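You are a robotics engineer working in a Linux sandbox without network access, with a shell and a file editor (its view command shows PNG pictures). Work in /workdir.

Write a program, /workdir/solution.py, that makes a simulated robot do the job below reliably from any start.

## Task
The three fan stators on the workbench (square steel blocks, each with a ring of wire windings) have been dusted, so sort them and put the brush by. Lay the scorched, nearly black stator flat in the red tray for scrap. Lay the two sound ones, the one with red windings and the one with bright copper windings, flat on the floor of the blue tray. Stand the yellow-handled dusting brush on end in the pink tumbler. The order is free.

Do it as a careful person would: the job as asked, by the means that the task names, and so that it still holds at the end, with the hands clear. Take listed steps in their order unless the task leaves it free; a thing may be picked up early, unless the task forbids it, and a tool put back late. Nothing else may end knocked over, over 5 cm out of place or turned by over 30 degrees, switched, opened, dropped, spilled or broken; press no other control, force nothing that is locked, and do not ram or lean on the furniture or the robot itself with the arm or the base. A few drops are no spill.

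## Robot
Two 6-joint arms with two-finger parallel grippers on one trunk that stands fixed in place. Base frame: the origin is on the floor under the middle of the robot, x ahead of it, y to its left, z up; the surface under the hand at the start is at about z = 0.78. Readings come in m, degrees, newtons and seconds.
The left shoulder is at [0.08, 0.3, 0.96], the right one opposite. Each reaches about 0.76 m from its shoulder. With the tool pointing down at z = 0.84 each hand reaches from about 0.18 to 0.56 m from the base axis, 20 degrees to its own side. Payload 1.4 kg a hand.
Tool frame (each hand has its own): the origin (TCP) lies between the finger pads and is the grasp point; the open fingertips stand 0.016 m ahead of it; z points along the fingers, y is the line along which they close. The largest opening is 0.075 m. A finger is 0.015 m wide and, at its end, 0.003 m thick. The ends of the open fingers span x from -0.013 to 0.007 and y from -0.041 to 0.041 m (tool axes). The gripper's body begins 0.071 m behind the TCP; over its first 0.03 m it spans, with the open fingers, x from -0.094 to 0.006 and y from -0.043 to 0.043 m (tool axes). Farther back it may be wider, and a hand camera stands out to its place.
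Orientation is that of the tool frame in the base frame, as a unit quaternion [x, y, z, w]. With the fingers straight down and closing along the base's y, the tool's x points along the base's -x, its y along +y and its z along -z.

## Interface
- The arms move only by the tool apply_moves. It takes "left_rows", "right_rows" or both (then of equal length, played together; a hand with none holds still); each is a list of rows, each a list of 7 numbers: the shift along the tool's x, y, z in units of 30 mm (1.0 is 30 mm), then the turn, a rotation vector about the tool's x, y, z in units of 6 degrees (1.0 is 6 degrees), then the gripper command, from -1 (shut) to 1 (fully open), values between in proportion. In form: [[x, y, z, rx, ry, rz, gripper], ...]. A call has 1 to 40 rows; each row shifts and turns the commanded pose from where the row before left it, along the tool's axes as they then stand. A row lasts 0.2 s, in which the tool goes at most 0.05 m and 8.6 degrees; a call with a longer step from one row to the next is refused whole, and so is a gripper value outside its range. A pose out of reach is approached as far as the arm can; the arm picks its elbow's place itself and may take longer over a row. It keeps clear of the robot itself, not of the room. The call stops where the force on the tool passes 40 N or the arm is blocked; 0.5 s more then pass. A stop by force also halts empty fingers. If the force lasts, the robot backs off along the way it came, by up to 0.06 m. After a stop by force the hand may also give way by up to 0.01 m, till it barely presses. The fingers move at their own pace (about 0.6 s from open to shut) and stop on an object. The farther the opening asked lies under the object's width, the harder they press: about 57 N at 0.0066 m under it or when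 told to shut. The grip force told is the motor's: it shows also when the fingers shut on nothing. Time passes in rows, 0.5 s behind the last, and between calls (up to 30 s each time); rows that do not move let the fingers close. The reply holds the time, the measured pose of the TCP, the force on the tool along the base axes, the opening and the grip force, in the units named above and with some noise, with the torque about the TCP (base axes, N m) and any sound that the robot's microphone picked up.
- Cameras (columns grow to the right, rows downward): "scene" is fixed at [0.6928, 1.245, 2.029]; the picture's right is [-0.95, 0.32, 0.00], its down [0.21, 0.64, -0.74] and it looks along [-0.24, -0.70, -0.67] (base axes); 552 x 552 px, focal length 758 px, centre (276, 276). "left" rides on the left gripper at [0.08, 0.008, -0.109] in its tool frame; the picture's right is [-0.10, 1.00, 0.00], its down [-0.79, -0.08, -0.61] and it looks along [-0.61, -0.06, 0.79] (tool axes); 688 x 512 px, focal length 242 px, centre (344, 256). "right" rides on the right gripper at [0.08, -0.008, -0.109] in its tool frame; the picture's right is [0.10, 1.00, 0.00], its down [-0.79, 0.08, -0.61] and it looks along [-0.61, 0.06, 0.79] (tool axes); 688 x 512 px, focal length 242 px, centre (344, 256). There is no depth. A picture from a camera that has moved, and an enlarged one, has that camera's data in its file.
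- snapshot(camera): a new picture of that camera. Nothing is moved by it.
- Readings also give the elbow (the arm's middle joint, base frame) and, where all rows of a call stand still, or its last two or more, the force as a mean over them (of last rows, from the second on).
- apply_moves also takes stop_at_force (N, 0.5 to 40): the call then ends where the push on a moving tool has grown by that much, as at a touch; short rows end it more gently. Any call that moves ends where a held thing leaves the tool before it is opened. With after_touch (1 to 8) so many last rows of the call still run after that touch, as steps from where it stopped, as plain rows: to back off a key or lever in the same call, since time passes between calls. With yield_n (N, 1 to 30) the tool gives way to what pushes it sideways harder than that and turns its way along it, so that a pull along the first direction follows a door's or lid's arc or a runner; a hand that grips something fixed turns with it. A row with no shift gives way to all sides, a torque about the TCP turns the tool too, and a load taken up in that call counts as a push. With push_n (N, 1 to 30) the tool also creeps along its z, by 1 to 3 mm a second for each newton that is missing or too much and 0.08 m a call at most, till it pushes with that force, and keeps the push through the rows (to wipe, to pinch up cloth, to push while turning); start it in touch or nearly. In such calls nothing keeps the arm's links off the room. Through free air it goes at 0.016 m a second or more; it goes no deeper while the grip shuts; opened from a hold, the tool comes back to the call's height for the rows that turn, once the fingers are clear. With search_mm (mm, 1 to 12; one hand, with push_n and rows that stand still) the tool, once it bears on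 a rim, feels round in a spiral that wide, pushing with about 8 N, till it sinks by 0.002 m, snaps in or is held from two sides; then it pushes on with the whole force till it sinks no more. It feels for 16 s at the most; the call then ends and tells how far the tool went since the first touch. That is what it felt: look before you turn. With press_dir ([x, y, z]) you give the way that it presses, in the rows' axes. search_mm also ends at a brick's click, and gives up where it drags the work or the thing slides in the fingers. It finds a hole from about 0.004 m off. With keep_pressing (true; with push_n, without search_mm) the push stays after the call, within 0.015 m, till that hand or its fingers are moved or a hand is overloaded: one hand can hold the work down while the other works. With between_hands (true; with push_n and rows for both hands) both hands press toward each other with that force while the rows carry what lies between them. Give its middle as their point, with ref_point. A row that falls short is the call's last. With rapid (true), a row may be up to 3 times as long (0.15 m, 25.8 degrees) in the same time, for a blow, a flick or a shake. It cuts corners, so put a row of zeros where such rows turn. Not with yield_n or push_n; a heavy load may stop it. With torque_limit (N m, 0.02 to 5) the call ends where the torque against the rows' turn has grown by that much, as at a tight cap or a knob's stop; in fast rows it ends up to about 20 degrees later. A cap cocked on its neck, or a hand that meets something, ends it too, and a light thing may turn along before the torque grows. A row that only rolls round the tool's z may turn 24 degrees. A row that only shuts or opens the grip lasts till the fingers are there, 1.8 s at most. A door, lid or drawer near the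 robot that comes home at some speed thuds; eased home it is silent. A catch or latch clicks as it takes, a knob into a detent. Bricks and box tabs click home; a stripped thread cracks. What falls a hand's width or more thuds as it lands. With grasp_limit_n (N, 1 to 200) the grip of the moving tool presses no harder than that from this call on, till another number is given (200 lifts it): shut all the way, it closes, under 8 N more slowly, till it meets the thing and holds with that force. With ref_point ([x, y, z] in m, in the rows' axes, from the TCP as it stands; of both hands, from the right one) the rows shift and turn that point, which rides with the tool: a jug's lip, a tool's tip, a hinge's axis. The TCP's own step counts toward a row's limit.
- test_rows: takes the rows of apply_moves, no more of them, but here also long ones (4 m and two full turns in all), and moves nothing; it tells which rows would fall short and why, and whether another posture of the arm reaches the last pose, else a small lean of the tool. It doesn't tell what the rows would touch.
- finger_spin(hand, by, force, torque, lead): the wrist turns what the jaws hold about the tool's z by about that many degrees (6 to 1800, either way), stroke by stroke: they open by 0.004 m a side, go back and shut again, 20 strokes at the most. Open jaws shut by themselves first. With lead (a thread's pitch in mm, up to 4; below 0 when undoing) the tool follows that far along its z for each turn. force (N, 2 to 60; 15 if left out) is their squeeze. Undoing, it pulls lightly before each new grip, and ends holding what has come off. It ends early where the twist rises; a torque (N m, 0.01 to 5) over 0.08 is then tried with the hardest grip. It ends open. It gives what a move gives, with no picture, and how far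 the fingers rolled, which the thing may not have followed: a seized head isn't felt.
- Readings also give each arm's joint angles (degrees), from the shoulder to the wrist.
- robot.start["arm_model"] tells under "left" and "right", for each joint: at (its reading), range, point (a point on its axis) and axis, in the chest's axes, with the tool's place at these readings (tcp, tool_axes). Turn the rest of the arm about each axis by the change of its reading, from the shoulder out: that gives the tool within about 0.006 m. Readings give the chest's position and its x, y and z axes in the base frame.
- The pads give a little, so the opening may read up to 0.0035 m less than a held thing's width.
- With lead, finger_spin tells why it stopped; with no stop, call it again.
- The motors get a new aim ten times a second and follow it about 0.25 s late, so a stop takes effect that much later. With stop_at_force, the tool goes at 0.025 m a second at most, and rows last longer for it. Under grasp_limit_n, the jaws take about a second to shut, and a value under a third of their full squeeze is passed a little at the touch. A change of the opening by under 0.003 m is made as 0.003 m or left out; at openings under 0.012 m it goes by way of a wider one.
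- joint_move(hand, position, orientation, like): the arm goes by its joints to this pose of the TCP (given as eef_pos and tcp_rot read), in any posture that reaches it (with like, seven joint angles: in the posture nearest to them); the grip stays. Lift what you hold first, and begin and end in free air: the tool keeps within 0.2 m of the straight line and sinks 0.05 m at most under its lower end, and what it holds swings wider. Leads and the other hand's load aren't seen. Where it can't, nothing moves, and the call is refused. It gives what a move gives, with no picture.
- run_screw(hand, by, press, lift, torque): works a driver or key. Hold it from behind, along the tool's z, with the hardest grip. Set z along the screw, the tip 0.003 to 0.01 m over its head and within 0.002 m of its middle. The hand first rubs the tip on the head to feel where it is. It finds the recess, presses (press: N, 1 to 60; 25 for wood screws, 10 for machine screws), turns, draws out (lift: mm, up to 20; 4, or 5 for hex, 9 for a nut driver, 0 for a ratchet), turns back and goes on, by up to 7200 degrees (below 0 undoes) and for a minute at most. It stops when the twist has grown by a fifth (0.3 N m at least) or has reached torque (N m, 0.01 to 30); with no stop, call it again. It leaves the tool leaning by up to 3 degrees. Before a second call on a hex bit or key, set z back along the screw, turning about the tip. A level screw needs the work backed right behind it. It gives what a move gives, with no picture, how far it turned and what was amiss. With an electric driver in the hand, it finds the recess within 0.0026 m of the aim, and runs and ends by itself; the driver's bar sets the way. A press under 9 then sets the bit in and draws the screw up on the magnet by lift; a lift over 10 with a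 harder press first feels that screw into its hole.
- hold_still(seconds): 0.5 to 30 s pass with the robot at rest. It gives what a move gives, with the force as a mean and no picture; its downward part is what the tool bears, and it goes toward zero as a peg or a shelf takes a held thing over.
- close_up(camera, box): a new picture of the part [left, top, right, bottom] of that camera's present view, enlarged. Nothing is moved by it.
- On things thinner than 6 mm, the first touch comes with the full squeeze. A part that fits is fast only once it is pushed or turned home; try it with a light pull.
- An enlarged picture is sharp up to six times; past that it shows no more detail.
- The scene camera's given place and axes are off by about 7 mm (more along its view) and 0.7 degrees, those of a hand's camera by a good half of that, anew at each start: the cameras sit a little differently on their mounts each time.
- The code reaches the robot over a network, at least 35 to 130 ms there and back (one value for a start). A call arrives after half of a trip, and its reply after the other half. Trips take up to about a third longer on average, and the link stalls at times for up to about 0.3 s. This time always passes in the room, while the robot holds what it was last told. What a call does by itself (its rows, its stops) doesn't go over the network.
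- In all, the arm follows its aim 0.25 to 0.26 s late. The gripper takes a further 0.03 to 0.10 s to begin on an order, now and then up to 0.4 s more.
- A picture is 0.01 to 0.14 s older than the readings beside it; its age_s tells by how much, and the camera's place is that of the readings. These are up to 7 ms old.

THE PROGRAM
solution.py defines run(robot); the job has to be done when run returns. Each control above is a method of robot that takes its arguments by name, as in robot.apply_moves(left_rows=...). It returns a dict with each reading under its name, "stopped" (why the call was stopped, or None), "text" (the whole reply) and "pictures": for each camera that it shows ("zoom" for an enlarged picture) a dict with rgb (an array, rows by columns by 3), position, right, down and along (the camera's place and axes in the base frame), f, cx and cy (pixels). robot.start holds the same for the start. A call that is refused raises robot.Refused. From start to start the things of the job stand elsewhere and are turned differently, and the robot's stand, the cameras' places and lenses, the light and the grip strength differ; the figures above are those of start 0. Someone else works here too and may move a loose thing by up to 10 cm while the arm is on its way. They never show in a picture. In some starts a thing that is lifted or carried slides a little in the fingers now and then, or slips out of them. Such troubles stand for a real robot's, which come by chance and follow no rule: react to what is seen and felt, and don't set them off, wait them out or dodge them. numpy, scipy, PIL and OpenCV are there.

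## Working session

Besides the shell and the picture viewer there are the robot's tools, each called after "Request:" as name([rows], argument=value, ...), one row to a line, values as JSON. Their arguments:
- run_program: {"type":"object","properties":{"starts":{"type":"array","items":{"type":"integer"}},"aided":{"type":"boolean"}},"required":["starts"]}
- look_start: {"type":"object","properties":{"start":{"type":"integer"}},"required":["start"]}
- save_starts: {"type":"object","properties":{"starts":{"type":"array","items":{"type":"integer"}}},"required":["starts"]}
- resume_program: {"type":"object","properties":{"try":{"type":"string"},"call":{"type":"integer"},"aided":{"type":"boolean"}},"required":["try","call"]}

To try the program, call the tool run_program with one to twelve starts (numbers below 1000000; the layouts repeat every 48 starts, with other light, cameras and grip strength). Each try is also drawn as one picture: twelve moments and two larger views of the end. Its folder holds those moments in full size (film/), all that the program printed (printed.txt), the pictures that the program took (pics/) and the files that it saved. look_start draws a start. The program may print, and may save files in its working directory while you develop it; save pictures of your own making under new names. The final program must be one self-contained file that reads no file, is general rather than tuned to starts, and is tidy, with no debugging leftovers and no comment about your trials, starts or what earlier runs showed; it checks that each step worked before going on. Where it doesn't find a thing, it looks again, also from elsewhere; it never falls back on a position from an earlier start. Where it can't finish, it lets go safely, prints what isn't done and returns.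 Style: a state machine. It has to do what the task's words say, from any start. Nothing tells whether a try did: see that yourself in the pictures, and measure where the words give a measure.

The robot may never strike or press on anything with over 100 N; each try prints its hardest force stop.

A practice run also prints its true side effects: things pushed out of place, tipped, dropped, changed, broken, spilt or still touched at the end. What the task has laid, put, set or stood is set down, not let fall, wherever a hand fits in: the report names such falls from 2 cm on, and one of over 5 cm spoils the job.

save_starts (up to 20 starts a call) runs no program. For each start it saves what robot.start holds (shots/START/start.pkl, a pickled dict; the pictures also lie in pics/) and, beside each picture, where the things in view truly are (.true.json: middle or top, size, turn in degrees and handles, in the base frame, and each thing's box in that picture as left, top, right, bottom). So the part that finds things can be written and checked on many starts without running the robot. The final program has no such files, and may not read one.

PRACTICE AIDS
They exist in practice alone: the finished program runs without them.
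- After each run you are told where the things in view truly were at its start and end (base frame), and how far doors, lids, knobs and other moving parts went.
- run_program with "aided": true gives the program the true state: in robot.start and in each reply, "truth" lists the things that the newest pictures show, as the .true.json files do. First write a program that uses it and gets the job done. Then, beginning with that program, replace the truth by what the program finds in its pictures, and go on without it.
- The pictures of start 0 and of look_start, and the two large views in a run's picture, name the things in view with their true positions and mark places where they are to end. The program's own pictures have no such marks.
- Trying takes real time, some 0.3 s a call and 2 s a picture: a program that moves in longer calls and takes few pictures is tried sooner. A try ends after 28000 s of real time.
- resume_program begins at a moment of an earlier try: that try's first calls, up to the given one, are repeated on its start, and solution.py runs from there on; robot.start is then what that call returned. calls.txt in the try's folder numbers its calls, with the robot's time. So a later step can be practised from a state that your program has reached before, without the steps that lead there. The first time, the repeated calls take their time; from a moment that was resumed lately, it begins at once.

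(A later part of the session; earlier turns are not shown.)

```bash
cd /workdir/dev; cat p1_body.py p2_vision.py
```

```text
"""Sort three fan stators into two trays and stand the dusting brush in the tumbler."""
from collections import Counter
from contextlib import suppress
from dataclasses import dataclass, replace
from enum import Enum, auto

import cv2
import numpy as np
from scipy.optimize import linear_sum_assignment
from scipy.spatial.transform import Rotation, Slerp

UP = np.array([0.0, 0.0, 1.0])
BENCH = 0.78
FULL_GAP = 0.075

# Outer sizes of the things of the job, along their own axes.
SIZES = {
    "scorched stator": (0.062, 0.062, 0.044),
    "red stator": (0.060, 0.060, 0.038),
    "copper stator": (0.062, 0.062, 0.047),
    "brush": (0.161, 0.031, 0.010),
    "tumbler": (0.065, 0.065, 0.098),
    "red tray": (0.140, 0.140, 0.050),
    "blue tray": (0.200, 0.140, 0.028),
}
GOALS = {
    "scorched stator": "red tray",
    "red stator": "blue tray",
    "copper stator": "blue tray",
    "brush": "tumbler",
}
STATORS = [name for name in GOALS if name.endswith("stator")]
TRAY_WALL = 0.004
TRAY_FLOOR = 0.003
TUMBLER_FLOOR = 0.007

# The plate of the trunk that bears the arms.
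PLATE_MIDDLE = np.array([0.041, 0.0, 0.825])
PLATE_HALF = np.array([0.121, 0.4335, 0.030])


# ---------------------------------------------------------------- geometry

def dot(a, b):
    return np.einsum("...i,...i->...", a, b)


def norm(v):
    return np.sqrt(dot(v, v))


def unit(v):
    return v / norm(v)[..., None]


def turn(rotvec):
    """Rotation matrices of rotation vectors (radians)."""
    rotvec = np.asarray(rotvec, float)
    matrices = Rotation.from_rotvec(rotvec.reshape(-1, 3)).as_matrix()
    return matrices.reshape(rotvec.shape + (3,))


def about(axis, degrees):
    """Rotation matrices about the x (0), y (1) or z (2) axis."""
    return turn(np.radians(degrees)[..., None] * np.eye(3)[axis])


def grid(*ranges):
    """Every combination of the given values, as one flat array for each range."""
    return [a.ravel() for a in np.meshgrid(*ranges, indexing="ij")]


def ramp(value, off, on):
    """0 at off, 1 at on, and no farther."""
    return np.clip((value - off) / (on - off), 0, 1)


def circle(count, radius=1.0, z=0.0):
    angles = np.arange(count) * 2 * np.pi / count
    return np.stack([radius * np.cos(angles), radius * np.sin(angles), 0 * angles + z], axis=-1)


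def frame(x, y, z):
    """The corners of a level rectangle, the first one twice."""
    return np.array([(x, y, z), (-x, y, z), (-x, -y, z), (x, -y, z), (x, y, z)])


def box_distance(points, half):
    beyond = [np.abs(points[..., i]) - size for i, size in enumerate(half)]
    outside = np.sqrt(sum(np.maximum(gap, 0) ** 2 for gap in beyond))
    return outside + np.minimum(np.maximum.reduce(beyond), 0)


@dataclass
class Pose:
    """A place p and a rotation matrix R, or arrays of them."""
    p: np.ndarray
    R: np.ndarray

    def __matmul__(self, other):
        return Pose(self.p + dot(self.R, other.p[..., None, :]), self.R @ other.R)

    def __getitem__(self, index):
        return Pose(self.p[index], self.R[index])

    @classmethod
    def turned(cls, R):
        return cls(np.zeros(R.shape[:-1]), R)

    def flat(self):
        return Pose(self.p.reshape(-1, 3), self.R.reshape(-1, 3, 3))

    def inverse(self):
        back = np.swapaxes(self.R, -1, -2)
        return Pose(-dot(back, self.p[..., None, :]), back)

    def shifted(self, shift):
        p = self.p + shift
        return Pose(p, np.broadcast_to(self.R, p.shape + (3,)))

    def to_world(self, points):
        return self.p[..., None, :] + points @ np.swapaxes(self.R, -1, -2)

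    def to_local(self, points):
        return (points - self.p) @ self.R


ORIGIN = Pose.turned(np.eye(3))


def moved(pose, changes):
    """The pose shifted (m) and turned (radians) along the base's axes."""
    return Pose(pose.p + changes[..., :3], turn(changes[..., 3:]) @ pose.R)


def change_between(start, end):
    """The shift and turn by which one pose is moved to another."""
    return np.concatenate([end.p - start.p, Rotation.from_matrix(end.R @ start.R.T).as_rotvec()])


def within(change, metres, degrees):
    return norm(change[:3]) < metres and norm(change[3:]) < np.radians(degrees)


def maximise(worth, start, spread, rounds, count=100):
    """Evolution strategy: the best of some rounds of trials spread about a start."""
    rng = np.random.default_rng(0)
    mean, shape = np.array(start, float), np.diag(spread)
    best, best_worth = mean, -np.inf
    for _ in range(rounds):
        trials = mean + rng.normal(size=(count, len(shape))) @ shape
        trials[0], trials[1] = best, mean
        values = worth(trials)
        elite = trials[np.argsort(-values)[:count // 7]]
        best, best_worth = elite[0], values.max()
        shape = (elite - 0.5 * (mean + elite.mean(axis=0))) / np.sqrt(len(elite))
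        mean = elite.mean(axis=0)
    return best, best_worth


def tool_axes(heading, lean):
    """Fingers down, then leaning away from the camera towards the heading (degrees)."""
    return about(2, heading) @ about(1, 180.0 - np.asarray(lean))


@dataclass
class Thing:
    name: str
    pose: Pose

    @property
    def kind(self):
        return self.name.split()[-1]

    @property
    def half(self):
        return np.array(SIZES[self.name]) / 2

    def distance(self, points):
        """Signed distance of points from the thing; a tray counts by its walls only."""
        local, half = self.pose.to_local(points), self.half
        if self.kind == "tumbler":
            flat = np.stack([norm(local[..., :2]), local[..., 2]], axis=-1)
            return box_distance(flat, half[1:])
        if self.kind == "tray":
            wall = box_distance(local[..., :2], half[:2] - TRAY_WALL / 2)
            return box_distance(np.stack([wall, local[..., 2]], axis=-1), [TRAY_WALL / 2, half[2]])
        return box_distance(local, half - 0.004) - 0.004

    def balls(self):
        """Balls (x, y, z, radius) in the thing's own frame that stand for its outside."""
        if self.kind == "brush":
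            x = np.linspace(-0.0755, 0.0755, 9)
            return np.stack([x, 0 * x, 0 * x, 0 * x + 0.005], axis=-1)
        side, ring = self.half[0] - 0.009, self.half[2] - 0.009
        centres = [frame(side, side, 0)[:4], circle(8, side, ring), circle(8, side, -ring)]
        return np.insert(np.concatenate(centres), 3, 0.009, axis=1)

    @property
    def bottom(self):
        """The height of its lowest point."""
        return lowest(carried(self.pose, self.balls())) if self.name in GOALS else (
            self.pose.p[..., 2] - self.half[2])

    @property
    def is_flat(self):
        return abs(self.pose.R[2, 2]) > 0.99

    @property
    def foot(self):
        """The lower end of its length."""
        return self.pose.p - self.pose.R[:, 0] * np.sign(self.pose.R[2, 0]) * self.half[0]

    def resting(self, floor, way=UP):
        """The thing slid along a way till it touches a floor."""
        shift = np.multiply.outer(floor - self.bottom, way / way[2])
        return Thing(self.name, self.pose.shifted(shift))

    def holds(self, thing):
        """Whether this tray or tumbler has the thing in it as the job asks."""
        if self.kind == "tumbler":
            return abs(thing.pose.R[2, 0]) > 0.8 and self.distance(thing.foot) < 0.003
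        inside = box_distance(self.pose.to_local(thing.pose.p), self.half[:2] - 0.028) < 0
        return inside and thing.is_flat

    def spun(self, degrees, axis=UP):
        return Thing(self.name, Pose(self.pose.p, turn(np.radians(degrees) * axis) @ self.pose.R))


def floor_at(point, things):
    """The height of the bench, or of a tray's floor, under a point."""
    in_tray = any(thing.kind == "tray" and box_distance(thing.pose.to_local(point), thing.half[:2]) < 0
                  for thing in things)
    return BENCH + TRAY_FLOOR * in_tray


# ---------------------------------------------------------------- the robot's body

class Arm:
    """Closed-form kinematics and a ball model of one arm.

    Joints: swing, shoulder, elbow, wrist pitch, wrist yaw, roll (radians).
    """
    UPPER, FORE, WRIST, HAND = 0.264, 0.2522, 0.0741, 0.1662
    SHOULDER_OFFSET, TCP_OFFSET, CRANK = 0.02, 0.0441, 0.2402

    # One finger in the tool's axes: x, z and half of its thickness there.
    FINGER = np.array([
        (-0.005, 0.0135, 0.002), (0.005, 0.0135, 0.002), (-0.011, 0, 0.004), (0.003, 0, 0.004),
        (-0.025, -0.02, 0.007), (0, -0.02, 0.007), (-0.045, -0.04, 0.01), (-0.024, -0.04, 0.01),
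        (-0.003, -0.04, 0.01), (-0.082, -0.06, 0.013), (-0.045, -0.06, 0.013),
        (-0.006, -0.06, 0.013)])
    PALM = np.array([
        (-0.082, -0.031, -0.08, 0.013), (-0.082, 0.031, -0.08, 0.013), (-0.082, 0, -0.09, 0.02),
        (-0.006, -0.031, -0.08, 0.013), (-0.006, 0.031, -0.08, 0.013), (-0.006, 0, -0.08, 0.013),
        (-0.044, 0, -0.1, 0.033), (-0.044, 0, -0.14, 0.033), (-0.044, 0, -0.175, 0.035),
        (0.015, 0, -0.126, 0.01), (0.045, 0, -0.126, 0.012), (0.085, 0, -0.125, 0.019)])

    def __init__(self, side):
        self.side = side
        self.base = np.array([0.06, 0.3 * side, 0.96])
        self.low = np.radians([-148, -88, 34, -88, -88, -118])
        self.high = np.radians([148, 118, 175, 88, 88, 118])

    def solve(self, pose):
        """Joint angles for tool poses; out of reach, the elbow ends past its limit."""
        x, z = pose.R[..., 0], pose.R[..., 2]
        wrist = pose.p - self.HAND * z - self.TCP_OFFSET * x - self.base
        swing = np.arctan2(wrist[..., 1], wrist[..., 0])
        out = np.stack([np.cos(swing), np.sin(swing), 0 * swing], axis=-1)
        slope = np.arctan2(dot(z, out), z[..., 2]) % (2 * np.pi)
        r = dot(wrist, out) - self.SHOULDER_OFFSET - self.WRIST * np.sin(slope)
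        h = wrist[..., 2] - self.WRIST * np.cos(slope)
        cosine = (r * r + h * h - self.UPPER ** 2 - self.FORE ** 2) / (2 * self.UPPER * self.FORE)
        bend = np.arccos(np.clip(cosine, -1, 1))
        shoulder = np.arctan2(r, h) - np.arctan2(self.FORE * np.sin(bend),
                                                 self.UPPER + self.FORE * np.cos(bend))
        elbow = bend + self.CRANK
        yaw = np.arcsin(np.clip(dot(z, np.cross(UP, out)), -1, 1))
        unrolled = np.cos(slope)[..., None] * out - np.sin(slope)[..., None] * UP
        roll = np.arctan2(dot(x, np.cross(z, unrolled)), dot(x, unrolled))
        return np.stack([swing, shoulder, elbow, slope - shoulder - elbow, yaw, roll], axis=-1)

    def slack(self, q):
        """Degrees to the nearest joint limit; negative for postures that can't be had."""
        return np.degrees(np.minimum(q - self.low, self.high - q).min(axis=-1))

    def links(self, q):
        """The tool's pose, and balls (x, y, z, radius) along the arm."""
        swing, shoulder, elbow, pitch, yaw, roll = np.moveaxis(q, -1, 0)
        out = np.stack([np.cos(swing), np.sin(swing), 0 * swing], axis=-1)

        def sloping(angle):
            return np.sin(angle)[..., None] * out + np.cos(angle)[..., None] * UP

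        slope = shoulder + elbow + pitch
        at_shoulder = self.base + self.SHOULDER_OFFSET * out
        at_elbow = at_shoulder + self.UPPER * sloping(shoulder)
        at_pitch = at_elbow + self.FORE * sloping(shoulder + elbow - self.CRANK)
        at_wrist = at_pitch + self.WRIST * sloping(slope)
        z = np.cos(yaw)[..., None] * sloping(slope) + np.sin(yaw)[..., None] * np.cross(UP, out)
        unrolled = sloping(slope + np.pi / 2)
        x = np.cos(roll)[..., None] * unrolled + np.sin(roll)[..., None] * np.cross(z, unrolled)
        tool = Pose(at_wrist + self.HAND * z + self.TCP_OFFSET * x,
                    np.stack([x, np.cross(z, x), z], axis=-1))
        centres = [at_elbow + (at_pitch - at_elbow) * t for t in np.linspace(0, 1, 5)]
        centres += [0.3 * at_shoulder + 0.7 * at_elbow, at_wrist - 0.055 * unrolled]
        centres = np.stack(centres, axis=-2)
        return tool, np.concatenate([centres, np.full(centres.shape[:-1] + (1,), 0.048)], axis=-1)

    def hand_balls(self, gap):
        x, z, r = self.FINGER.T
        fingers = [np.stack([x, sign * (gap / 2 + r), z, r], axis=-1) for sign in (-1, 1)]
        return np.concatenate(fingers + [self.PALM])

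    def balls(self, q, gap):
        """Balls for the fingers, then the palm, the camera and the arm, in the base frame."""
        tool, links = self.links(q)
        return np.concatenate([carried(tool, self.hand_balls(gap)), links], axis=-2)


def carried(pose, balls):
    """Balls given in a moving frame, at that frame's poses."""
    centres = pose.to_world(balls[:, :3])
    radii = np.broadcast_to(balls[:, 3:], centres.shape[:-1] + (1,))
    return np.concatenate([centres, radii], axis=-1)


def trunk_distance(points):
    """Distance from the plate that bears the arms, their feet on it and the mast."""
    plate = box_distance(points - PLATE_MIDDLE, PLATE_HALF)
    mast = norm(points[..., :2] - [-0.04, 0]) - 0.04
    mirrored = np.abs(points - [0.06, 0, 0.93]) - [0, 0.3, 0]
    return np.minimum(np.minimum(plate, mast), box_distance(mirrored, [0.045, 0.045, 0.07]))


def lowest(balls):
    return (balls[..., 2] - balls[..., 3]).min(axis=-1)


def clearance(balls, things, berth=0.007):
    """The least room between sets of balls and the trunk or the things; the tumbler gets a berth."""
    points = balls[..., :3]
    room = trunk_distance(points)
    for thing in things:
        room = np.minimum(room, thing.distance(points) - berth * (thing.kind == "tumbler"))
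    return (room - balls[..., 3]).min(axis=-1)


def sight_room(points, eye, balls):
    """How far the line from each point to the eye stays outside a set of balls."""
    rays = unit(eye - points)[..., None, :]
    offsets = balls[..., None, :, :3] - points[..., None, :]
    nearest = np.maximum(dot(offsets, rays), 0)[..., None] * rays
    return (norm(offsets - nearest) - balls[..., None, :, 3]).min(axis=-1)
from p1_body import *
#--
# ---------------------------------------------------------------- seeing

FINEST = 2500.0  # pixels a metre; finer pictures are shrunk to this
WOOD = np.array([0.18, -0.21])  # the bench's tint: red and blue against green, as logarithms

# The feature by which each thing is spotted from afar, and the width of its patch.
LOOKS = {"stator": ("wire", 0.06), "brush": ("yellow", 0.06), "tumbler": ("shape", 0.06),
         "red tray": ("red", 0.14), "blue tray": ("blue", 0.16)}

# The brush from tail to bristles: place along it, half width and half thickness.
BRUSH_OUTLINE = np.array([
    (-0.0795, 0.0035, 0.003), (-0.064, 0.007, 0.005), (-0.050, 0.0085, 0.005),
    (-0.036, 0.0085, 0.005), (-0.006, 0.0065, 0.005), (0.004, 0.008, 0.005),
    (0.018, 0.0125, 0.005), (0.050, 0.013, 0.005), (0.078, 0.0165, 0.005)])
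TAIL_END, FERRULE_END = -0.064, 0.050

# The outline of an open finger, as the hand's camera sees it.
FINGER_OUTLINE = np.array([
    (-0.0324, 0.0375, -0.0250), (-0.0035, 0.0367, 0.0114), (0.0045, 0.0384, 0.0164),
    (0.0054, 0.0396, 0.0155), (0.0001, 0.0480, -0.0057), (0.0078, 0.0572, -0.0480)])
< truncated lines 378-433 >
    if wood.mean() > 0.1:
        tint -= np.median(tint[wood], axis=0) - WOOD
        usual_light = np.median(light[wood])
    red, blue = cv2.split(tint)

    tone = np.dstack([light, 1.5 * red, 1.5 * blue])
    gx, gy = (cv2.Sobel(tone, -1, *order, scale=1 / 8) for order in ((1, 0), (0, 1)))
    xx, yy, xy = (blur(dot(a, b), 0.8) for a, b in ((gx, gx), (gy, gy), (gx, gy)))
    strength = xx + yy + 0.025 ** 2

    disc = cv2.getStructuringElement(cv2.MORPH_ELLIPSE, (2 * max(1, int(1.5 * mm)) + 1,) * 2)
    glints = np.minimum(cv2.morphologyEx(light, cv2.MORPH_TOPHAT, disc), 0.35)
    smooth = blur(light, 0.4 * mm)
    ring = np.round(3.2 * mm * circle(8)[:, :2]).astype(int)
    around = np.min([np.roll(smooth, step, axis=(0, 1)) for step in ring], axis=0)
    return {
        "edge cos": (xx - yy) / strength,
        "edge sin": 2 * xy / strength,
        "wire": ramp(blur(glints, 1.2 * mm), 0.05, 0.14) * ramp(blur(red, 1.2 * mm), 0.14, 0.28),
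        "glint": ramp(glints, 0.03, 0.15),
        "hole": ramp(around - smooth, 0.03, 0.35),
        "red": ramp(red, 0.4, 0.6) * ramp(blue + 0.5 * red, -0.1, 0.05),
        "blue": ramp(blue - red, 0.25, 0.5),
        "yellow": ramp(blue, -0.45, -0.7) * ramp(red + 0.25 * blue, 0.2, 0.08),
        "straw": ramp(red + blue, -0.12, -0.22) * ramp(red, 0.0, 0.06),
        "orange": ramp(red, 0.33, 0.48) * ramp(blue + 0.5 * red, -0.05, -0.2),
        "pink": ramp(blue, -0.17, -0.11) * ramp(red, 0.04, 0.09) * ramp(red, 0.33, 0.26),
        "grey": ramp(red - blue, 0.3, 0.15) * ramp(blue - red, 0.3, 0.15) * ramp(light, 5.1, 4.7),
        "wood": ramp(norm(tint - WOOD), 0.13, 0.08),
        "glow": light - usual_light + 1.6 * red - 1.3 * blue,
        "hue": red + blue,
    }


class View:
    """A picture made ready for finding things at about a distance from its camera.

    Solids (distance functions) and balls are what may stand in the way.
    """

    def __init__(self, picture, distance, solids=(), balls=None):
        self.picture = picture.shrunk(min(1.0, FINEST * distance / picture.focal))
        self.eye = picture.pose.p
        self.mm = self.picture.focal / distance / 1000
        self.maps = feature_maps(self.picture.rgb, self.mm)
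        self.blurred = {}
        self.solids, self.balls = solids, balls

    def map(self, name, haze):
        if (name, haze) not in self.blurred:
            self.blurred[name, haze] = blur(self.maps[name].astype(np.float32), haze * self.mm)
        return self.blurred[name, haze]

    def sample(self, name, pixels, haze):
        """A map, blurred by haze millimetres, at rows of pixels."""
        spots = (pixels - 0.5).astype(np.float32)
        return cv2.remap(self.map(name, haze), spots, None, cv2.INTER_LINEAR)

    def shows(self, points):
        pixels = self.picture.project(points)
        shown = ((pixels > 1) & (pixels < self.picture.size - 1)).all(axis=-1)
        for solid in self.solids:
            shown &= unblocked(points, self.eye, solid, last=0.15)
        if self.balls is not None:
            shown &= sight_room(points, self.eye, self.balls) > 0.004
        return shown

    def match(self, marks, poses, haze):
        """How well the picture bears out a thing's marks at each pose; 1 at the very best."""
        total = np.zeros(len(poses.p))
        for mark in marks:
            pixels = self.picture.project(poses.to_world(mark.points))
            if mark.feature == "edge":
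                ahead = self.picture.project(poses.to_world(mark.points + 0.001 * mark.along))
                u, v = np.moveaxis(ahead - pixels, -1, 0)
                values = ((v * v - u * u) * self.sample("edge cos", pixels, haze)
                          - 2 * u * v * self.sample("edge sin", pixels, haze)) / (u * u + v * v + 1e-9)
            else:
                values = self.sample(mark.feature, pixels, haze)
            total += mark.weight * values.mean(axis=-1)
        return total


@dataclass
class Mark:
    """Points of a thing at which a feature shows, or with a negative weight must not."""
    feature: str
    weight: float
    points: np.ndarray
    along: np.ndarray = None

    def where(self, keep):
        along = None if self.along is None else self.along[keep]
        return Mark(self.feature, self.weight, self.points[keep], along)


def edges(weight, lines, count):
    """An edge mark with count points on each piece of some lines of corners."""
    starts = np.concatenate([line[:-1] for line in lines])
    steps = np.concatenate([np.diff(line, axis=0) for line in lines])
    shares = (np.arange(count)[:, None, None] + 0.5) / count
    return Mark("edge", weight, (starts + shares * steps).reshape(-1, 3),
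                np.tile(unit(steps), (count, 1)))


def unblocked(points, eye, distance, first=0.003, last=0.07):
    """Which points have a ray to the eye that is free over a stretch of it."""
    steps = np.minimum(np.arange(first, last, 0.0035), norm(eye - points)[:, None])[..., None]
    return distance(points[:, None] + unit(eye - points)[:, None] * steps).min(axis=1) > 0


def stator_marks(half, eye):
    side, wire, coil = half[0], 0.0062, 0.0232
    face, crown = half[2] - 2 * wire, half[2] - wire

    def solid(p):
        radius = norm(p[..., :2])
        block = np.maximum(box_distance(p, [side - 0.001, side - 0.001, face]), 0.017 - radius)
        return np.minimum(block, np.hypot(radius - coil, np.abs(p[..., 2]) - crown) - wire) + 0.0005

    def seen(mark):
        return mark.where(unblocked(mark.points, eye, solid))

    near = np.sign(eye[2])
    windings = [circle(20, coil + wire * np.cos(a), sign * (crown + wire * np.sin(a)))
                for a in np.radians([15, 90, 165]) for sign in (1, -1)]
    halo = np.concatenate([circle(24, side + 0.005, near * z) for z in (face, crown)]
                          + [circle(8, 0.008, near * crown), circle(8, 0.016, 0)])
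    beside = halo[unblocked(halo, eye, lambda p: np.hypot(
        norm(p[..., :2]) - coil, np.abs(p[..., 2]) - crown) - wire - 0.002, first=-0.06)]
    corner, across = side - 0.0045, unit(np.cross(eye, UP))
    flanks = [corner * np.sign(way) + 0.0045 * way + np.outer([-face, face], UP)
              for way in (across, -across)]
    facing = ramp(abs(unit(eye)[2]), 0.15, 0.45)
    return [seen(Mark("wire", 0.35, np.concatenate(windings))), Mark("wire", -0.35, beside),
            seen(Mark("hole", 0.3 * facing, frame(corner, corner, near * face)[:4])),
            seen(edges(0.35, [frame(side, side, face), frame(side, side, -face)], 10)),
            edges(0.3 * (1 - facing), flanks, 6)]


def brush_marks(eye):
    x = np.linspace(BRUSH_OUTLINE[0, 0], BRUSH_OUTLINE[-1, 0], 33)
    width, depth = (np.interp(x, BRUSH_OUTLINE[:, 0], BRUSH_OUTLINE[:, i]) for i in (1, 2))
    spine = np.outer(x, [1, 0, 0])
    across = unit(np.cross(eye, [1, 0, 0]))
    flank = np.outer(np.hypot(width * across[1], depth * across[2]), across)
    handle, tail = (x > TAIL_END + 0.002) & (x < FERRULE_END), x < TAIL_END - 0.002
    inside = [spine[handle] + share * flank[handle] for share in (-0.6, 0, 0.6)]
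    outside = [spine + sign * (flank + 0.004 * across) for sign in (-1, 1)]
    return [Mark("yellow", 0.55, np.concatenate(inside)),
            Mark("yellow", -0.45, np.concatenate(outside)),
            Mark("orange", 0.1, spine[tail]), Mark("yellow", -0.05, spine[tail]),
            edges(0.35, [spine + flank, spine - flank], 1)]


def tumbler_marks(half, eye):
    rim = circle(36, half[0] - 0.001, half[2])
    foot = circle(36, half[0] - 0.006, 0.001 - half[2])
    across = unit(np.cross(eye, UP))
    sides = [np.stack([sign * half[0] * across + half * UP,
                       sign * (half[0] - 0.005) * across - half * UP]) for sign in (-1, 1)]
    mouth = np.concatenate([circle(16, share * half[0], half[2]) for share in (0.4, 0.8)])
    halo = circle(36, half[0] + 0.006, half[2])
    base = edges(0.05, [np.concatenate([foot, foot[:1]])], 1)
    return [Mark("pink", 0.3, mouth), Mark("pink", -0.2, halo[halo[:, :2] @ eye[:2] < 0]),
            Mark("glint", 0.2, rim), edges(0.25, [np.concatenate([rim, rim[:1]])], 1),
            edges(0.2, sides, 12), base.where(base.points[:, :2] @ eye[:2] > 0)]


def tray_marks(name, eye):
    tray = Thing(name, ORIGIN)
    x, y, z = tray.half

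    def loops(grown):
        return [frame(x + grown, y + grown, z), frame(x + grown, y + grown, -z)]

    def walls(points):
        return tray.distance(points) + 0.0005

    halo = edges(0, loops(0.006), 8).points
    outline = edges(0.4, loops(0) + [frame(x - TRAY_WALL, y - TRAY_WALL, TRAY_FLOOR - z)], 8)
    colour = name.split()[0]
    return [Mark(colour, 0.6, edges(0, loops(-0.005) + loops(-0.035), 6).points),
            Mark(colour, -0.6, halo[unblocked(halo, eye, lambda p: walls(p) - 0.003, -0.12, 0.12)]),
            outline.where(unblocked(outline.points, eye, walls, last=0.12))]


def marks_in(view, thing):
    """The marks of a thing that a view can show; one mostly hidden counts for less."""
    eye = thing.pose.to_local(view.eye)
    if thing.kind == "stator":
        marks = stator_marks(thing.half, eye)
    elif thing.kind == "tumbler":
        marks = tumbler_marks(thing.half, eye)
    else:
        marks = brush_marks(eye) if thing.kind == "brush" else tray_marks(thing.name, eye)
    shown = []
    for mark in marks:
        if mark.feature == "edge" and thing.kind != "brush":
            mark = mark.where(np.abs(dot(mark.along, unit(eye - mark.points))) < 0.93)
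        keep = view.shows(thing.pose.to_world(mark.points))
        if keep.any() and mark.weight:
            share = min(1.0, 2.5 * keep.mean())
            shown.append(replace(mark.where(keep), weight=mark.weight * share))
    return shown


@dataclass
class Doubt:
    """How far a guess may be off: sideways at most, and as a rule in place (m) and turn (degrees)."""
    reach: float
    side: float
    height: float
    tilt: float
    spin: float


def fit(view, guesses, doubt, axes=np.eye(3)):
    """The thing that best explains the view, and its match; the doubt holds along the given axes."""
    tilt, spin = np.radians([doubt.tilt, doubt.spin])
    likely = np.array([doubt.side, doubt.side, doubt.height, tilt, tilt, spin])
    spread = np.minimum(likely, [0.004, 0.004, 0.008, 0.12, 0.12, 0.12])
    steps = np.arange(-int(doubt.reach / 0.006), int(doubt.reach / 0.006) + 1) * 0.006
    shifts = np.stack(grid(steps, steps, *[[0.0]] * 4), axis=-1)

    def changed(guess, changes):
        along_base = np.concatenate([changes[..., :3] @ axes.T, changes[..., 3:] @ axes.T], axis=-1)
        return Thing(guess.name, moved(guess.pose, along_base))

    def improve(guess, change, haze, narrowing):
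        marks = marks_in(view, changed(guess, change))

        def worth(changes):
            oddness = np.log1p((changes / (2 * likely + 1e-9)) ** 2).sum(axis=-1)
            return view.match(marks, changed(guess, changes).pose, haze) - 0.02 * oddness

        if narrowing is None:
            values = worth(shifts)
            return values.max(), guess, shifts[values.argmax()]
        change, value = maximise(worth, change, spread * narrowing, 8)
        return value, guess, change

    found = [(0, guess, np.zeros(6)) for guess in guesses]
    for haze, narrowing, keep in ((4.0, None, 7), (1.5, 1.0, 2), (0.5, 0.4, 1), (0.3, 0.15, 1)):
        found = [improve(guess, change, haze, narrowing) for _, guess, change in found]
        found = sorted(found, key=lambda result: -result[0])[:keep]
    thing = changed(*found[0][1:])
    return thing, view.match(marks_in(view, thing), thing.pose[None], 0.5)[0]


def plate_marks(eye):
    x, y, z = PLATE_HALF
    outline = edges(1.0, [frame(x, y, z) + PLATE_MIDDLE, frame(x, y, -z) + PLATE_MIDDLE], 30)
    return [outline.where(unblocked(outline.points, eye, trunk_distance))]


def finger_marks(tool, gap):
    finger = FINGER_OUTLINE + [0, (gap - FULL_GAP) / 2, 0]
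    flesh = finger[[1, 4]].mean(axis=0) + np.outer(np.linspace(0, 0.8, 8),
                                                   finger[[0, 5]].mean(axis=0) - finger[1])
    sides = ([1, -1, 1], [1, 1, 1])
    return [edges(1.0, [tool.to_world(finger * side) for side in sides], 10),
            Mark("grey", 0.3, tool.to_world(np.concatenate([flesh * side for side in sides])))]


def mount_error(picture, marks, shift, degrees):
    """How a camera really sits in its stated axes, judged by marks on the robot, and the match."""
    view = View(picture, norm(marks[0].points.mean(axis=0) - picture.pose.p))
    marks = [mark.where(view.shows(mark.points)) for mark in marks]
    if not all(len(mark.points) for mark in marks):
        return ORIGIN, 0.0
    likely = np.repeat([shift, np.radians(degrees)], 3)

    def worth(changes, pixels):
        seeming = picture.pose @ moved(ORIGIN, changes).inverse() @ picture.pose.inverse()
        return view.match(marks, seeming, pixels / view.mm) - 0.003 * norm(changes / likely) ** 2

    change, match = np.zeros(6), 0.0
    for pixels, widening in ((3.0, 1.5), (1.0, 0.5), (0.4, 0.2)):
        change, match = maximise(lambda c: worth(c, pixels), change, likely * widening, 6, 300)
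    return moved(ORIGIN, change), match


def spots(view, name, count, decoy=None):
    """The places over the bench that look most like a thing from afar, best first.

    A decoy is a tray whose walls look alike and are left out.
    """
    feature, width = LOOKS["stator" if name in STATORS else name]
    x, y = np.meshgrid(np.arange(-0.15, 0.9, 0.01), np.arange(-0.7, 0.7, 0.01))
    points = np.stack([x, y, 0 * x + BENCH + 0.9 * SIZES[name][2]], axis=-1)
    if feature == "shape":
        models = Thing(name, Pose(points.reshape(-1, 3), np.eye(3))).resting(BENCH)
        marks = tumbler_marks(models.half, view.eye - [0.5, 0, BENCH])
        peaks = view.match(marks, models.pose, 2.5).reshape(x.shape)
    else:
        look = view.sample(feature, view.picture.project(points), 4.0)
        if decoy:
            look *= unblocked(points.reshape(-1, 3), view.eye, lambda p: decoy.distance(p) - 0.012,
                              -0.06, 0.02).reshape(x.shape)
        peaks = blur(look, width / 0.04) - blur(look, width / 0.015)
    peaks[box_distance(points - PLATE_MIDDLE, PLATE_HALF[:2]) < 0] = 0
    found = []
    while len(found) < count and peaks.max() > 0.02:
        found.append(points.reshape(-1, 3)[peaks.argmax()])
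        peaks[norm(points - found[-1]) < 0.8 * width] = 0
    return found


def winding_colour(view, stator):
    """How brightly a stator's windings glow beside the bench, and how red they are."""
    windings = stator_marks(stator.half, stator.pose.to_local(view.eye))[0]
    points = stator.pose.to_world(windings.points)
    pixels = view.picture.project(points[view.shows(points) | ~view.shows(points).any()])[None]
    return np.array([np.median(view.sample(name, pixels, 1.0)) for name in ("glow", "hue")])
```

```bash
cd /workdir/dev; sed -n 18,85p p2_vision.py; cat p3_survey.py
```

```text
# The outline of an open finger, as the hand's camera sees it.
FINGER_OUTLINE = np.array([
    (-0.0324, 0.0375, -0.0250), (-0.0035, 0.0367, 0.0114), (0.0045, 0.0384, 0.0164),
    (0.0054, 0.0396, 0.0155), (0.0001, 0.0480, -0.0057), (0.0078, 0.0572, -0.0480)])


def blur(image, sigma):
    return cv2.GaussianBlur(image, (0, 0), max(sigma, 0.3))


@dataclass
class Picture:
    rgb: np.ndarray
    pose: Pose
    focal: float
    centre: np.ndarray

    @classmethod
    def read(cls, data):
        axes = np.stack([data["right"], data["down"], data["along"]], axis=-1)
        pose = Pose(np.array(data["position"]), Rotation.from_matrix(axes).as_matrix())
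        return cls(data["rgb"], pose, data["f"], np.array([data["cx"], data["cy"]]))

    @property
    def size(self):
        return np.array(self.rgb.shape[1::-1])

    def project(self, points):
        local = self.pose.to_local(points)
        return self.centre + self.focal * local[..., :2] / np.maximum(local[..., 2:], 0.005)

    def shrunk(self, scale):
        rgb = cv2.resize(self.rgb, None, fx=scale, fy=scale, interpolation=cv2.INTER_AREA)
        return Picture(rgb, self.pose, self.focal * scale, self.centre * scale)


def light_and_tint(rgb):
    logs = np.log(blur(rgb.astype(np.float32), 0.7) + 8)
    return logs.mean(axis=2), blur(logs[..., ::2] - logs[..., 1:2], 0.8)


def colour_cast(picture):
    """A camera's cast in red, green and blue, by the commonest colour where the bench must be."""
    x, y = grid(np.arange(0.3, 0.75, 0.02), np.arange(-0.55, 0.55, 0.02))
    pixels = picture.project(np.stack([x, y, 0 * x + BENCH], axis=-1)).astype(int)
    column, row = pixels[((pixels >= 0) & (pixels < picture.size)).all(axis=-1)].T
    tints = light_and_tint(blur(picture.rgb, 1.5))[1][row, column]
    alike = norm(tints[:, None] - tints) < 0.05
    votes = alike.sum(axis=1) * ramp(norm(tints - WOOD), 0.25, 0.1)
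    if not votes.any():
        return np.ones(3, np.float32)
    red, blue = np.median(tints[alike[votes.argmax()]], axis=0) - WOOD
    return np.exp([red, 0, blue], dtype=np.float32)


def feature_maps(rgb, mm):
    """What each pixel looks like, at mm pixels a millimetre; the wood in view trims the tint."""
    light, tint = light_and_tint(rgb)
    wood = (np.abs(tint - WOOD) < 0.11).all(axis=-1)
    usual_light = np.median(light)
    if wood.mean() > 0.1:
        tint -= np.median(tint[wood], axis=0) - WOOD
        usual_light = np.median(light[wood])
    red, blue = cv2.split(tint)

    tone = np.dstack([light, 1.5 * red, 1.5 * blue])
    gx, gy = (cv2.Sobel(tone, -1, *order, scale=1 / 8) for order in ((1, 0), (0, 1)))
from p2_vision import *
#--

# ---------------------------------------------------------------- cameras

# The least match with which a thing counts as seen.
SEEN = {"stator": 0.42, "brush": 0.45, "tumbler": 0.4, "tray": 0.38}
SURE = 0.55

# Glow and hue of each stator's windings, and how much these vary.
WINDING_COLOURS = {"scorched stator": (0.1, 0.11), "red stator": (0.85, 0.24),
                   "copper stator": (0.75, 0.08)}
WINDING_SPREAD = np.array([0.2, 0.06])


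class Camera:
    """A camera on a hand, or the scene camera that watches both, with its stated place put right."""

    def __init__(self, robot, name, hand=None, watched=()):
        self.robot, self.name, self.hand, self.watched = robot, name, hand, watched
        self.whole = Picture.read(robot.start["pictures"][name])
        self.seat = hand.stated.inverse() @ self.whole.pose if hand else self.whole.pose
        self.cast = colour_cast(self.whole)
        self.error, self.trust = ORIGIN, 0.0

    @property
    def pose(self):
        return (self.hand.pose if self.hand else ORIGIN) @ self.seat @ self.error

    def snapshot(self, box=None):
        if box:
            reply = self.robot.close_up(camera=self.name, box=box)
        else:
            reply = self.robot.snapshot(camera=self.name)
        picture = Picture.read(reply["pictures"]["zoom" if box else self.name])
        return replace(picture, rgb=(picture.rgb.astype(np.float32) + 8) / self.cast - 8)

    def put_right(self, picture):
        belief = self.hand.pose @ self.hand.stated.inverse() if self.hand else ORIGIN
        return replace(picture, pose=belief @ picture.pose @ self.error)

    def calibrate(self):
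        """Find the camera's true seat from the empty fingers or the trunk, until that is sure."""
        if self.trust > (0.9 if self.hand else 0.4):
            return
        picture = self.snapshot()
        if self.hand:
            marks = finger_marks(self.hand.stated, self.hand.gap)
            error, match = mount_error(picture, marks, 0.004, 0.3)
        else:
            error, match = mount_error(picture, plate_marks(picture.pose.p), 0.007, 0.5)
        if match > max(self.trust, 0.3):
            self.error, self.trust = error, match

    def overview(self):
        picture = self.put_right(self.snapshot())
        return View(picture, 1.25 * (picture.pose.p[2] - BENCH))

    def view(self, thing, margin, others=()):
        """An enlarged view of a thing and a margin round it; None if that is out of the picture."""
        whole = replace(self.whole, pose=self.pose)
        radius = norm(thing.half[:2]) + margin
        outline = [circle(12, radius, z) for z in (-radius / 2, radius / 2)]
        pixels = whole.project(thing.pose.p + np.concatenate(outline))
        low = np.clip(pixels.min(axis=0), 0, whole.size).astype(int)
        high = np.clip(pixels.max(axis=0), 0, whole.size).astype(int)
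        if (high - low).min() < 12:
            return None
        small = (high - low).max() < 0.75 * whole.size.max()
        picture = self.snapshot([*low.tolist(), *high.tolist()] if small else None)
        if self.hand:
            balls = carried(self.hand.pose, self.hand.arm.hand_balls(self.hand.gap)[:-3])
        else:
            balls = np.concatenate([hand.balls() for hand in self.watched])
        solids = [trunk_distance] + [other.distance for other in others
                                     if norm(other.pose.p - thing.pose.p) < 0.25]
        return View(self.put_right(picture), norm(thing.pose.p - whole.pose.p), solids, balls)


def levelled(thing, pivot):
    """The thing turned about a pivot till the one of its axes that is most upright is quite so."""
    axis = thing.pose.R[:, np.abs(thing.pose.R[2]).argmax()]
    if abs(axis[2]) < 0.98:
        return thing
    righting = turn(np.cross(axis * np.sign(axis[2]), UP))
    return Thing(thing.name, Pose(pivot + righting @ (thing.pose.p - pivot), righting @ thing.pose.R))


class Survey:
    """What one camera makes out of the job's things from where it is."""

    def __init__(self, camera, known, clues):
        self.camera, self.known, self.clues = camera, known, clues
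        self.overview = camera.overview()
        self.found = {}
        self.stators = []  # each with its view, not yet named
        for name in ("tumbler", "red tray", "blue tray"):
            self.keep(*self.best_lying(name))
        self.find_stators()
        self.find_brush()

    def keep(self, thing, match):
        if thing and match > SEEN[thing.kind]:
            self.found[thing.name] = thing

    def others(self, name):
        """The things that may hide this one."""
        return [thing for thing in self.found.values() if thing.name != name]

    def fit_resting(self, view, name, spot, turns, reach, tilt=0.0):
        """The best fit of a thing that rests on the bench or in a tray, in one of some turns."""
        ray, hand = spot - view.eye, self.camera.hand
        middle = Thing(name, Pose(spot, np.eye(3))).resting(BENCH, ray if "tray" not in name else UP)
        floor = floor_at(spot, self.others(name)) if name in GOALS else BENCH
        guesses = [Thing(name, Pose(middle.pose.p, R)).resting(floor, ray) for R in turns]
        doubt = Doubt(reach, 1.0, 0.008 if hand or tilt else 0.0, max(tilt, 4.0 * bool(hand)), 90.0)
        thing, match = fit(view, guesses, doubt)
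        thing = levelled(thing, hand.pose.p if hand else thing.pose.p)
        return thing.resting(floor, thing.pose.p - view.eye), match

    def best_lying(self, name):
        reach = 0.09 if "tray" in name else 0.06
        span = {"tumbler": 1, "red tray": 90, "blue tray": 180, "brush": 360}[name]
        best = None, 0.0
        for spot in spots(self.overview, name, 3):
            view = self.camera.view(Thing(name, Pose(spot, np.eye(3))), reach * 0.6, self.others(name))
            if view and best[1] < 0.7:
                found = self.fit_resting(view, name, spot, about(2, np.arange(0, span, 15.0)), reach)
                best = max(best, found, key=lambda result: result[1])
            if best[1] >= 0.7:
                break
        return best

    def stator_trials(self, last):
        """Places to try for a stator, and whether for one that leans or stands on edge there.

        First come their last places and where wire shows, then round the places where one is
        lost. Only there can one have tipped.
        """
        wire = spots(self.overview, STATORS[0], 12, self.found.get("red tray"))
        for spot in last + wire:
            yield spot, False
        lost = [place for place in last if self.is_free(place, 0.05)]
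        for spot in wire + lost:
            if any(norm(spot - place) < 0.16 for place in lost):
                yield spot, True
        for place in lost:
            for step in circle(6, 0.055):
                yield from ((place + step, False), (place + step, True))

    def is_free(self, place, room):
        return all(norm(place - stator.pose.p) > room for stator, _ in self.stators)

    def find_stators(self):
        spin, tilt = grid(np.arange(0, 360, 20.0), [30.0, 60.0, 90.0])
        lying, leaning = about(2, np.arange(0, 90, 15.0)), about(2, spin) @ about(0, tilt)
        last = [self.known[name].pose.p if name in self.known else self.clues[name]
                for name in STATORS if name in self.known or name in self.clues]
        last, unsure = [np.append(place[:2], BENCH + 0.025) for place in last], []
        for spot, tipped in self.stator_trials(last):
            if len(self.stators) == len(STATORS):
                break
            guess = Thing(STATORS[0], Pose(spot, np.eye(3)))
            view = self.is_free(spot, 0.045) and self.camera.view(guess, 0.035, self.others(guess.name))
            if not view:
                continue
            fits = [self.fit_resting(view, name, spot, leaning if tipped else lying, 0.036, 12.0 * tipped)
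                    for name in ("red stator", "copper stator")]
            stator, match = max(fits, key=lambda result: result[1])
            match -= 0.06 * tipped
            if match > SURE and self.is_free(stator.pose.p, 0.04):
                self.stators.append((stator, view))
            elif match > SEEN["stator"] and any(norm(spot - place) < 0.16 for place in last):
                unsure.append((match, stator, view))
        for _, stator, view in sorted(unsure, key=lambda result: -result[0]):
            if len(self.stators) < len(STATORS) and self.is_free(stator.pose.p, 0.04):
                self.stators.append((stator, view))
        self.name_stators()

    def name_stators(self):
        """Tell them apart by their windings' colours and by where they were before."""
        costs = np.zeros((len(self.stators), len(STATORS)))
        for i, (stator, view) in enumerate(self.stators):
            colour = winding_colour(view, stator)
            for j, name in enumerate(STATORS):
                gone = norm(self.known[name].pose.p - stator.pose.p) if name in self.known else 1.0
                stayed = ramp(gone, 0.07, 0.035) if self.camera.hand else ramp(gone, 0.04, 0.02)
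                costs[i, j] = norm((colour - WINDING_COLOURS[name]) / WINDING_SPREAD) ** 2 - 25 * stayed
        for i, j in zip(*linear_sum_assignment(costs)):
            stator, view = self.stators[i]
            tilt = 0.0 if stator.is_flat else 6.0
            self.found[STATORS[j]], _ = self.fit_resting(
                view, STATORS[j], stator.pose.p, stator.pose.R[None], 0.012, tilt)

    def find_brush(self):
        """Unless it plainly lies on the bench, a stood or lost brush may be in the tumbler."""
        tumbler = self.found.get("tumbler", self.known.get("tumbler"))
        lying, match = self.best_lying("brush")
        self.keep(lying, match)
        if "brush" in self.known:
            doubtful = abs(self.known["brush"].pose.R[2, 0]) > 0.8
        else:
            doubtful = "brush" in self.clues
        if tumbler and doubtful and match < 0.7:
            self.keep(*self.brush_in(tumbler))

    def brush_in(self, tumbler):
        """Often seen end on, a standing brush is judged by how much of its colour shows."""
        view = self.camera.view(Thing("brush", tumbler.pose.shifted(0.06 * UP)), 0.0, [tumbler])
        if view is None:
            return None, 0.0
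        x, y = np.meshgrid(*[np.arange(-0.06, 0.061, 0.002)] * 2)
        over = tumbler.pose.p + np.stack([x, y, 0 * x + 0.075], axis=-1)
        area = view.sample("straw", view.picture.project(over), 1.0).sum() * 0.002 ** 2
        way, lean, spin, end = grid(np.arange(0, 360, 60.0), [16.0], [0.0, 60.0, 120.0], [-90.0, 90.0])
        turns = about(2, way) @ about(1, lean) @ about(2, spin) @ about(1, end)
        guesses = [Thing("brush", Pose(tumbler.pose.p + 0.036 * R[:, 0] * np.sign(R[2, 0]), R))
                   for R in turns]
        brush, _ = fit(view, guesses, Doubt(0.012, 0.008, 0.004, 8.0, 45.0))
        return brush if tumbler.holds(brush) else guesses[0], area / (4 * np.prod(brush.half[1:]))
```

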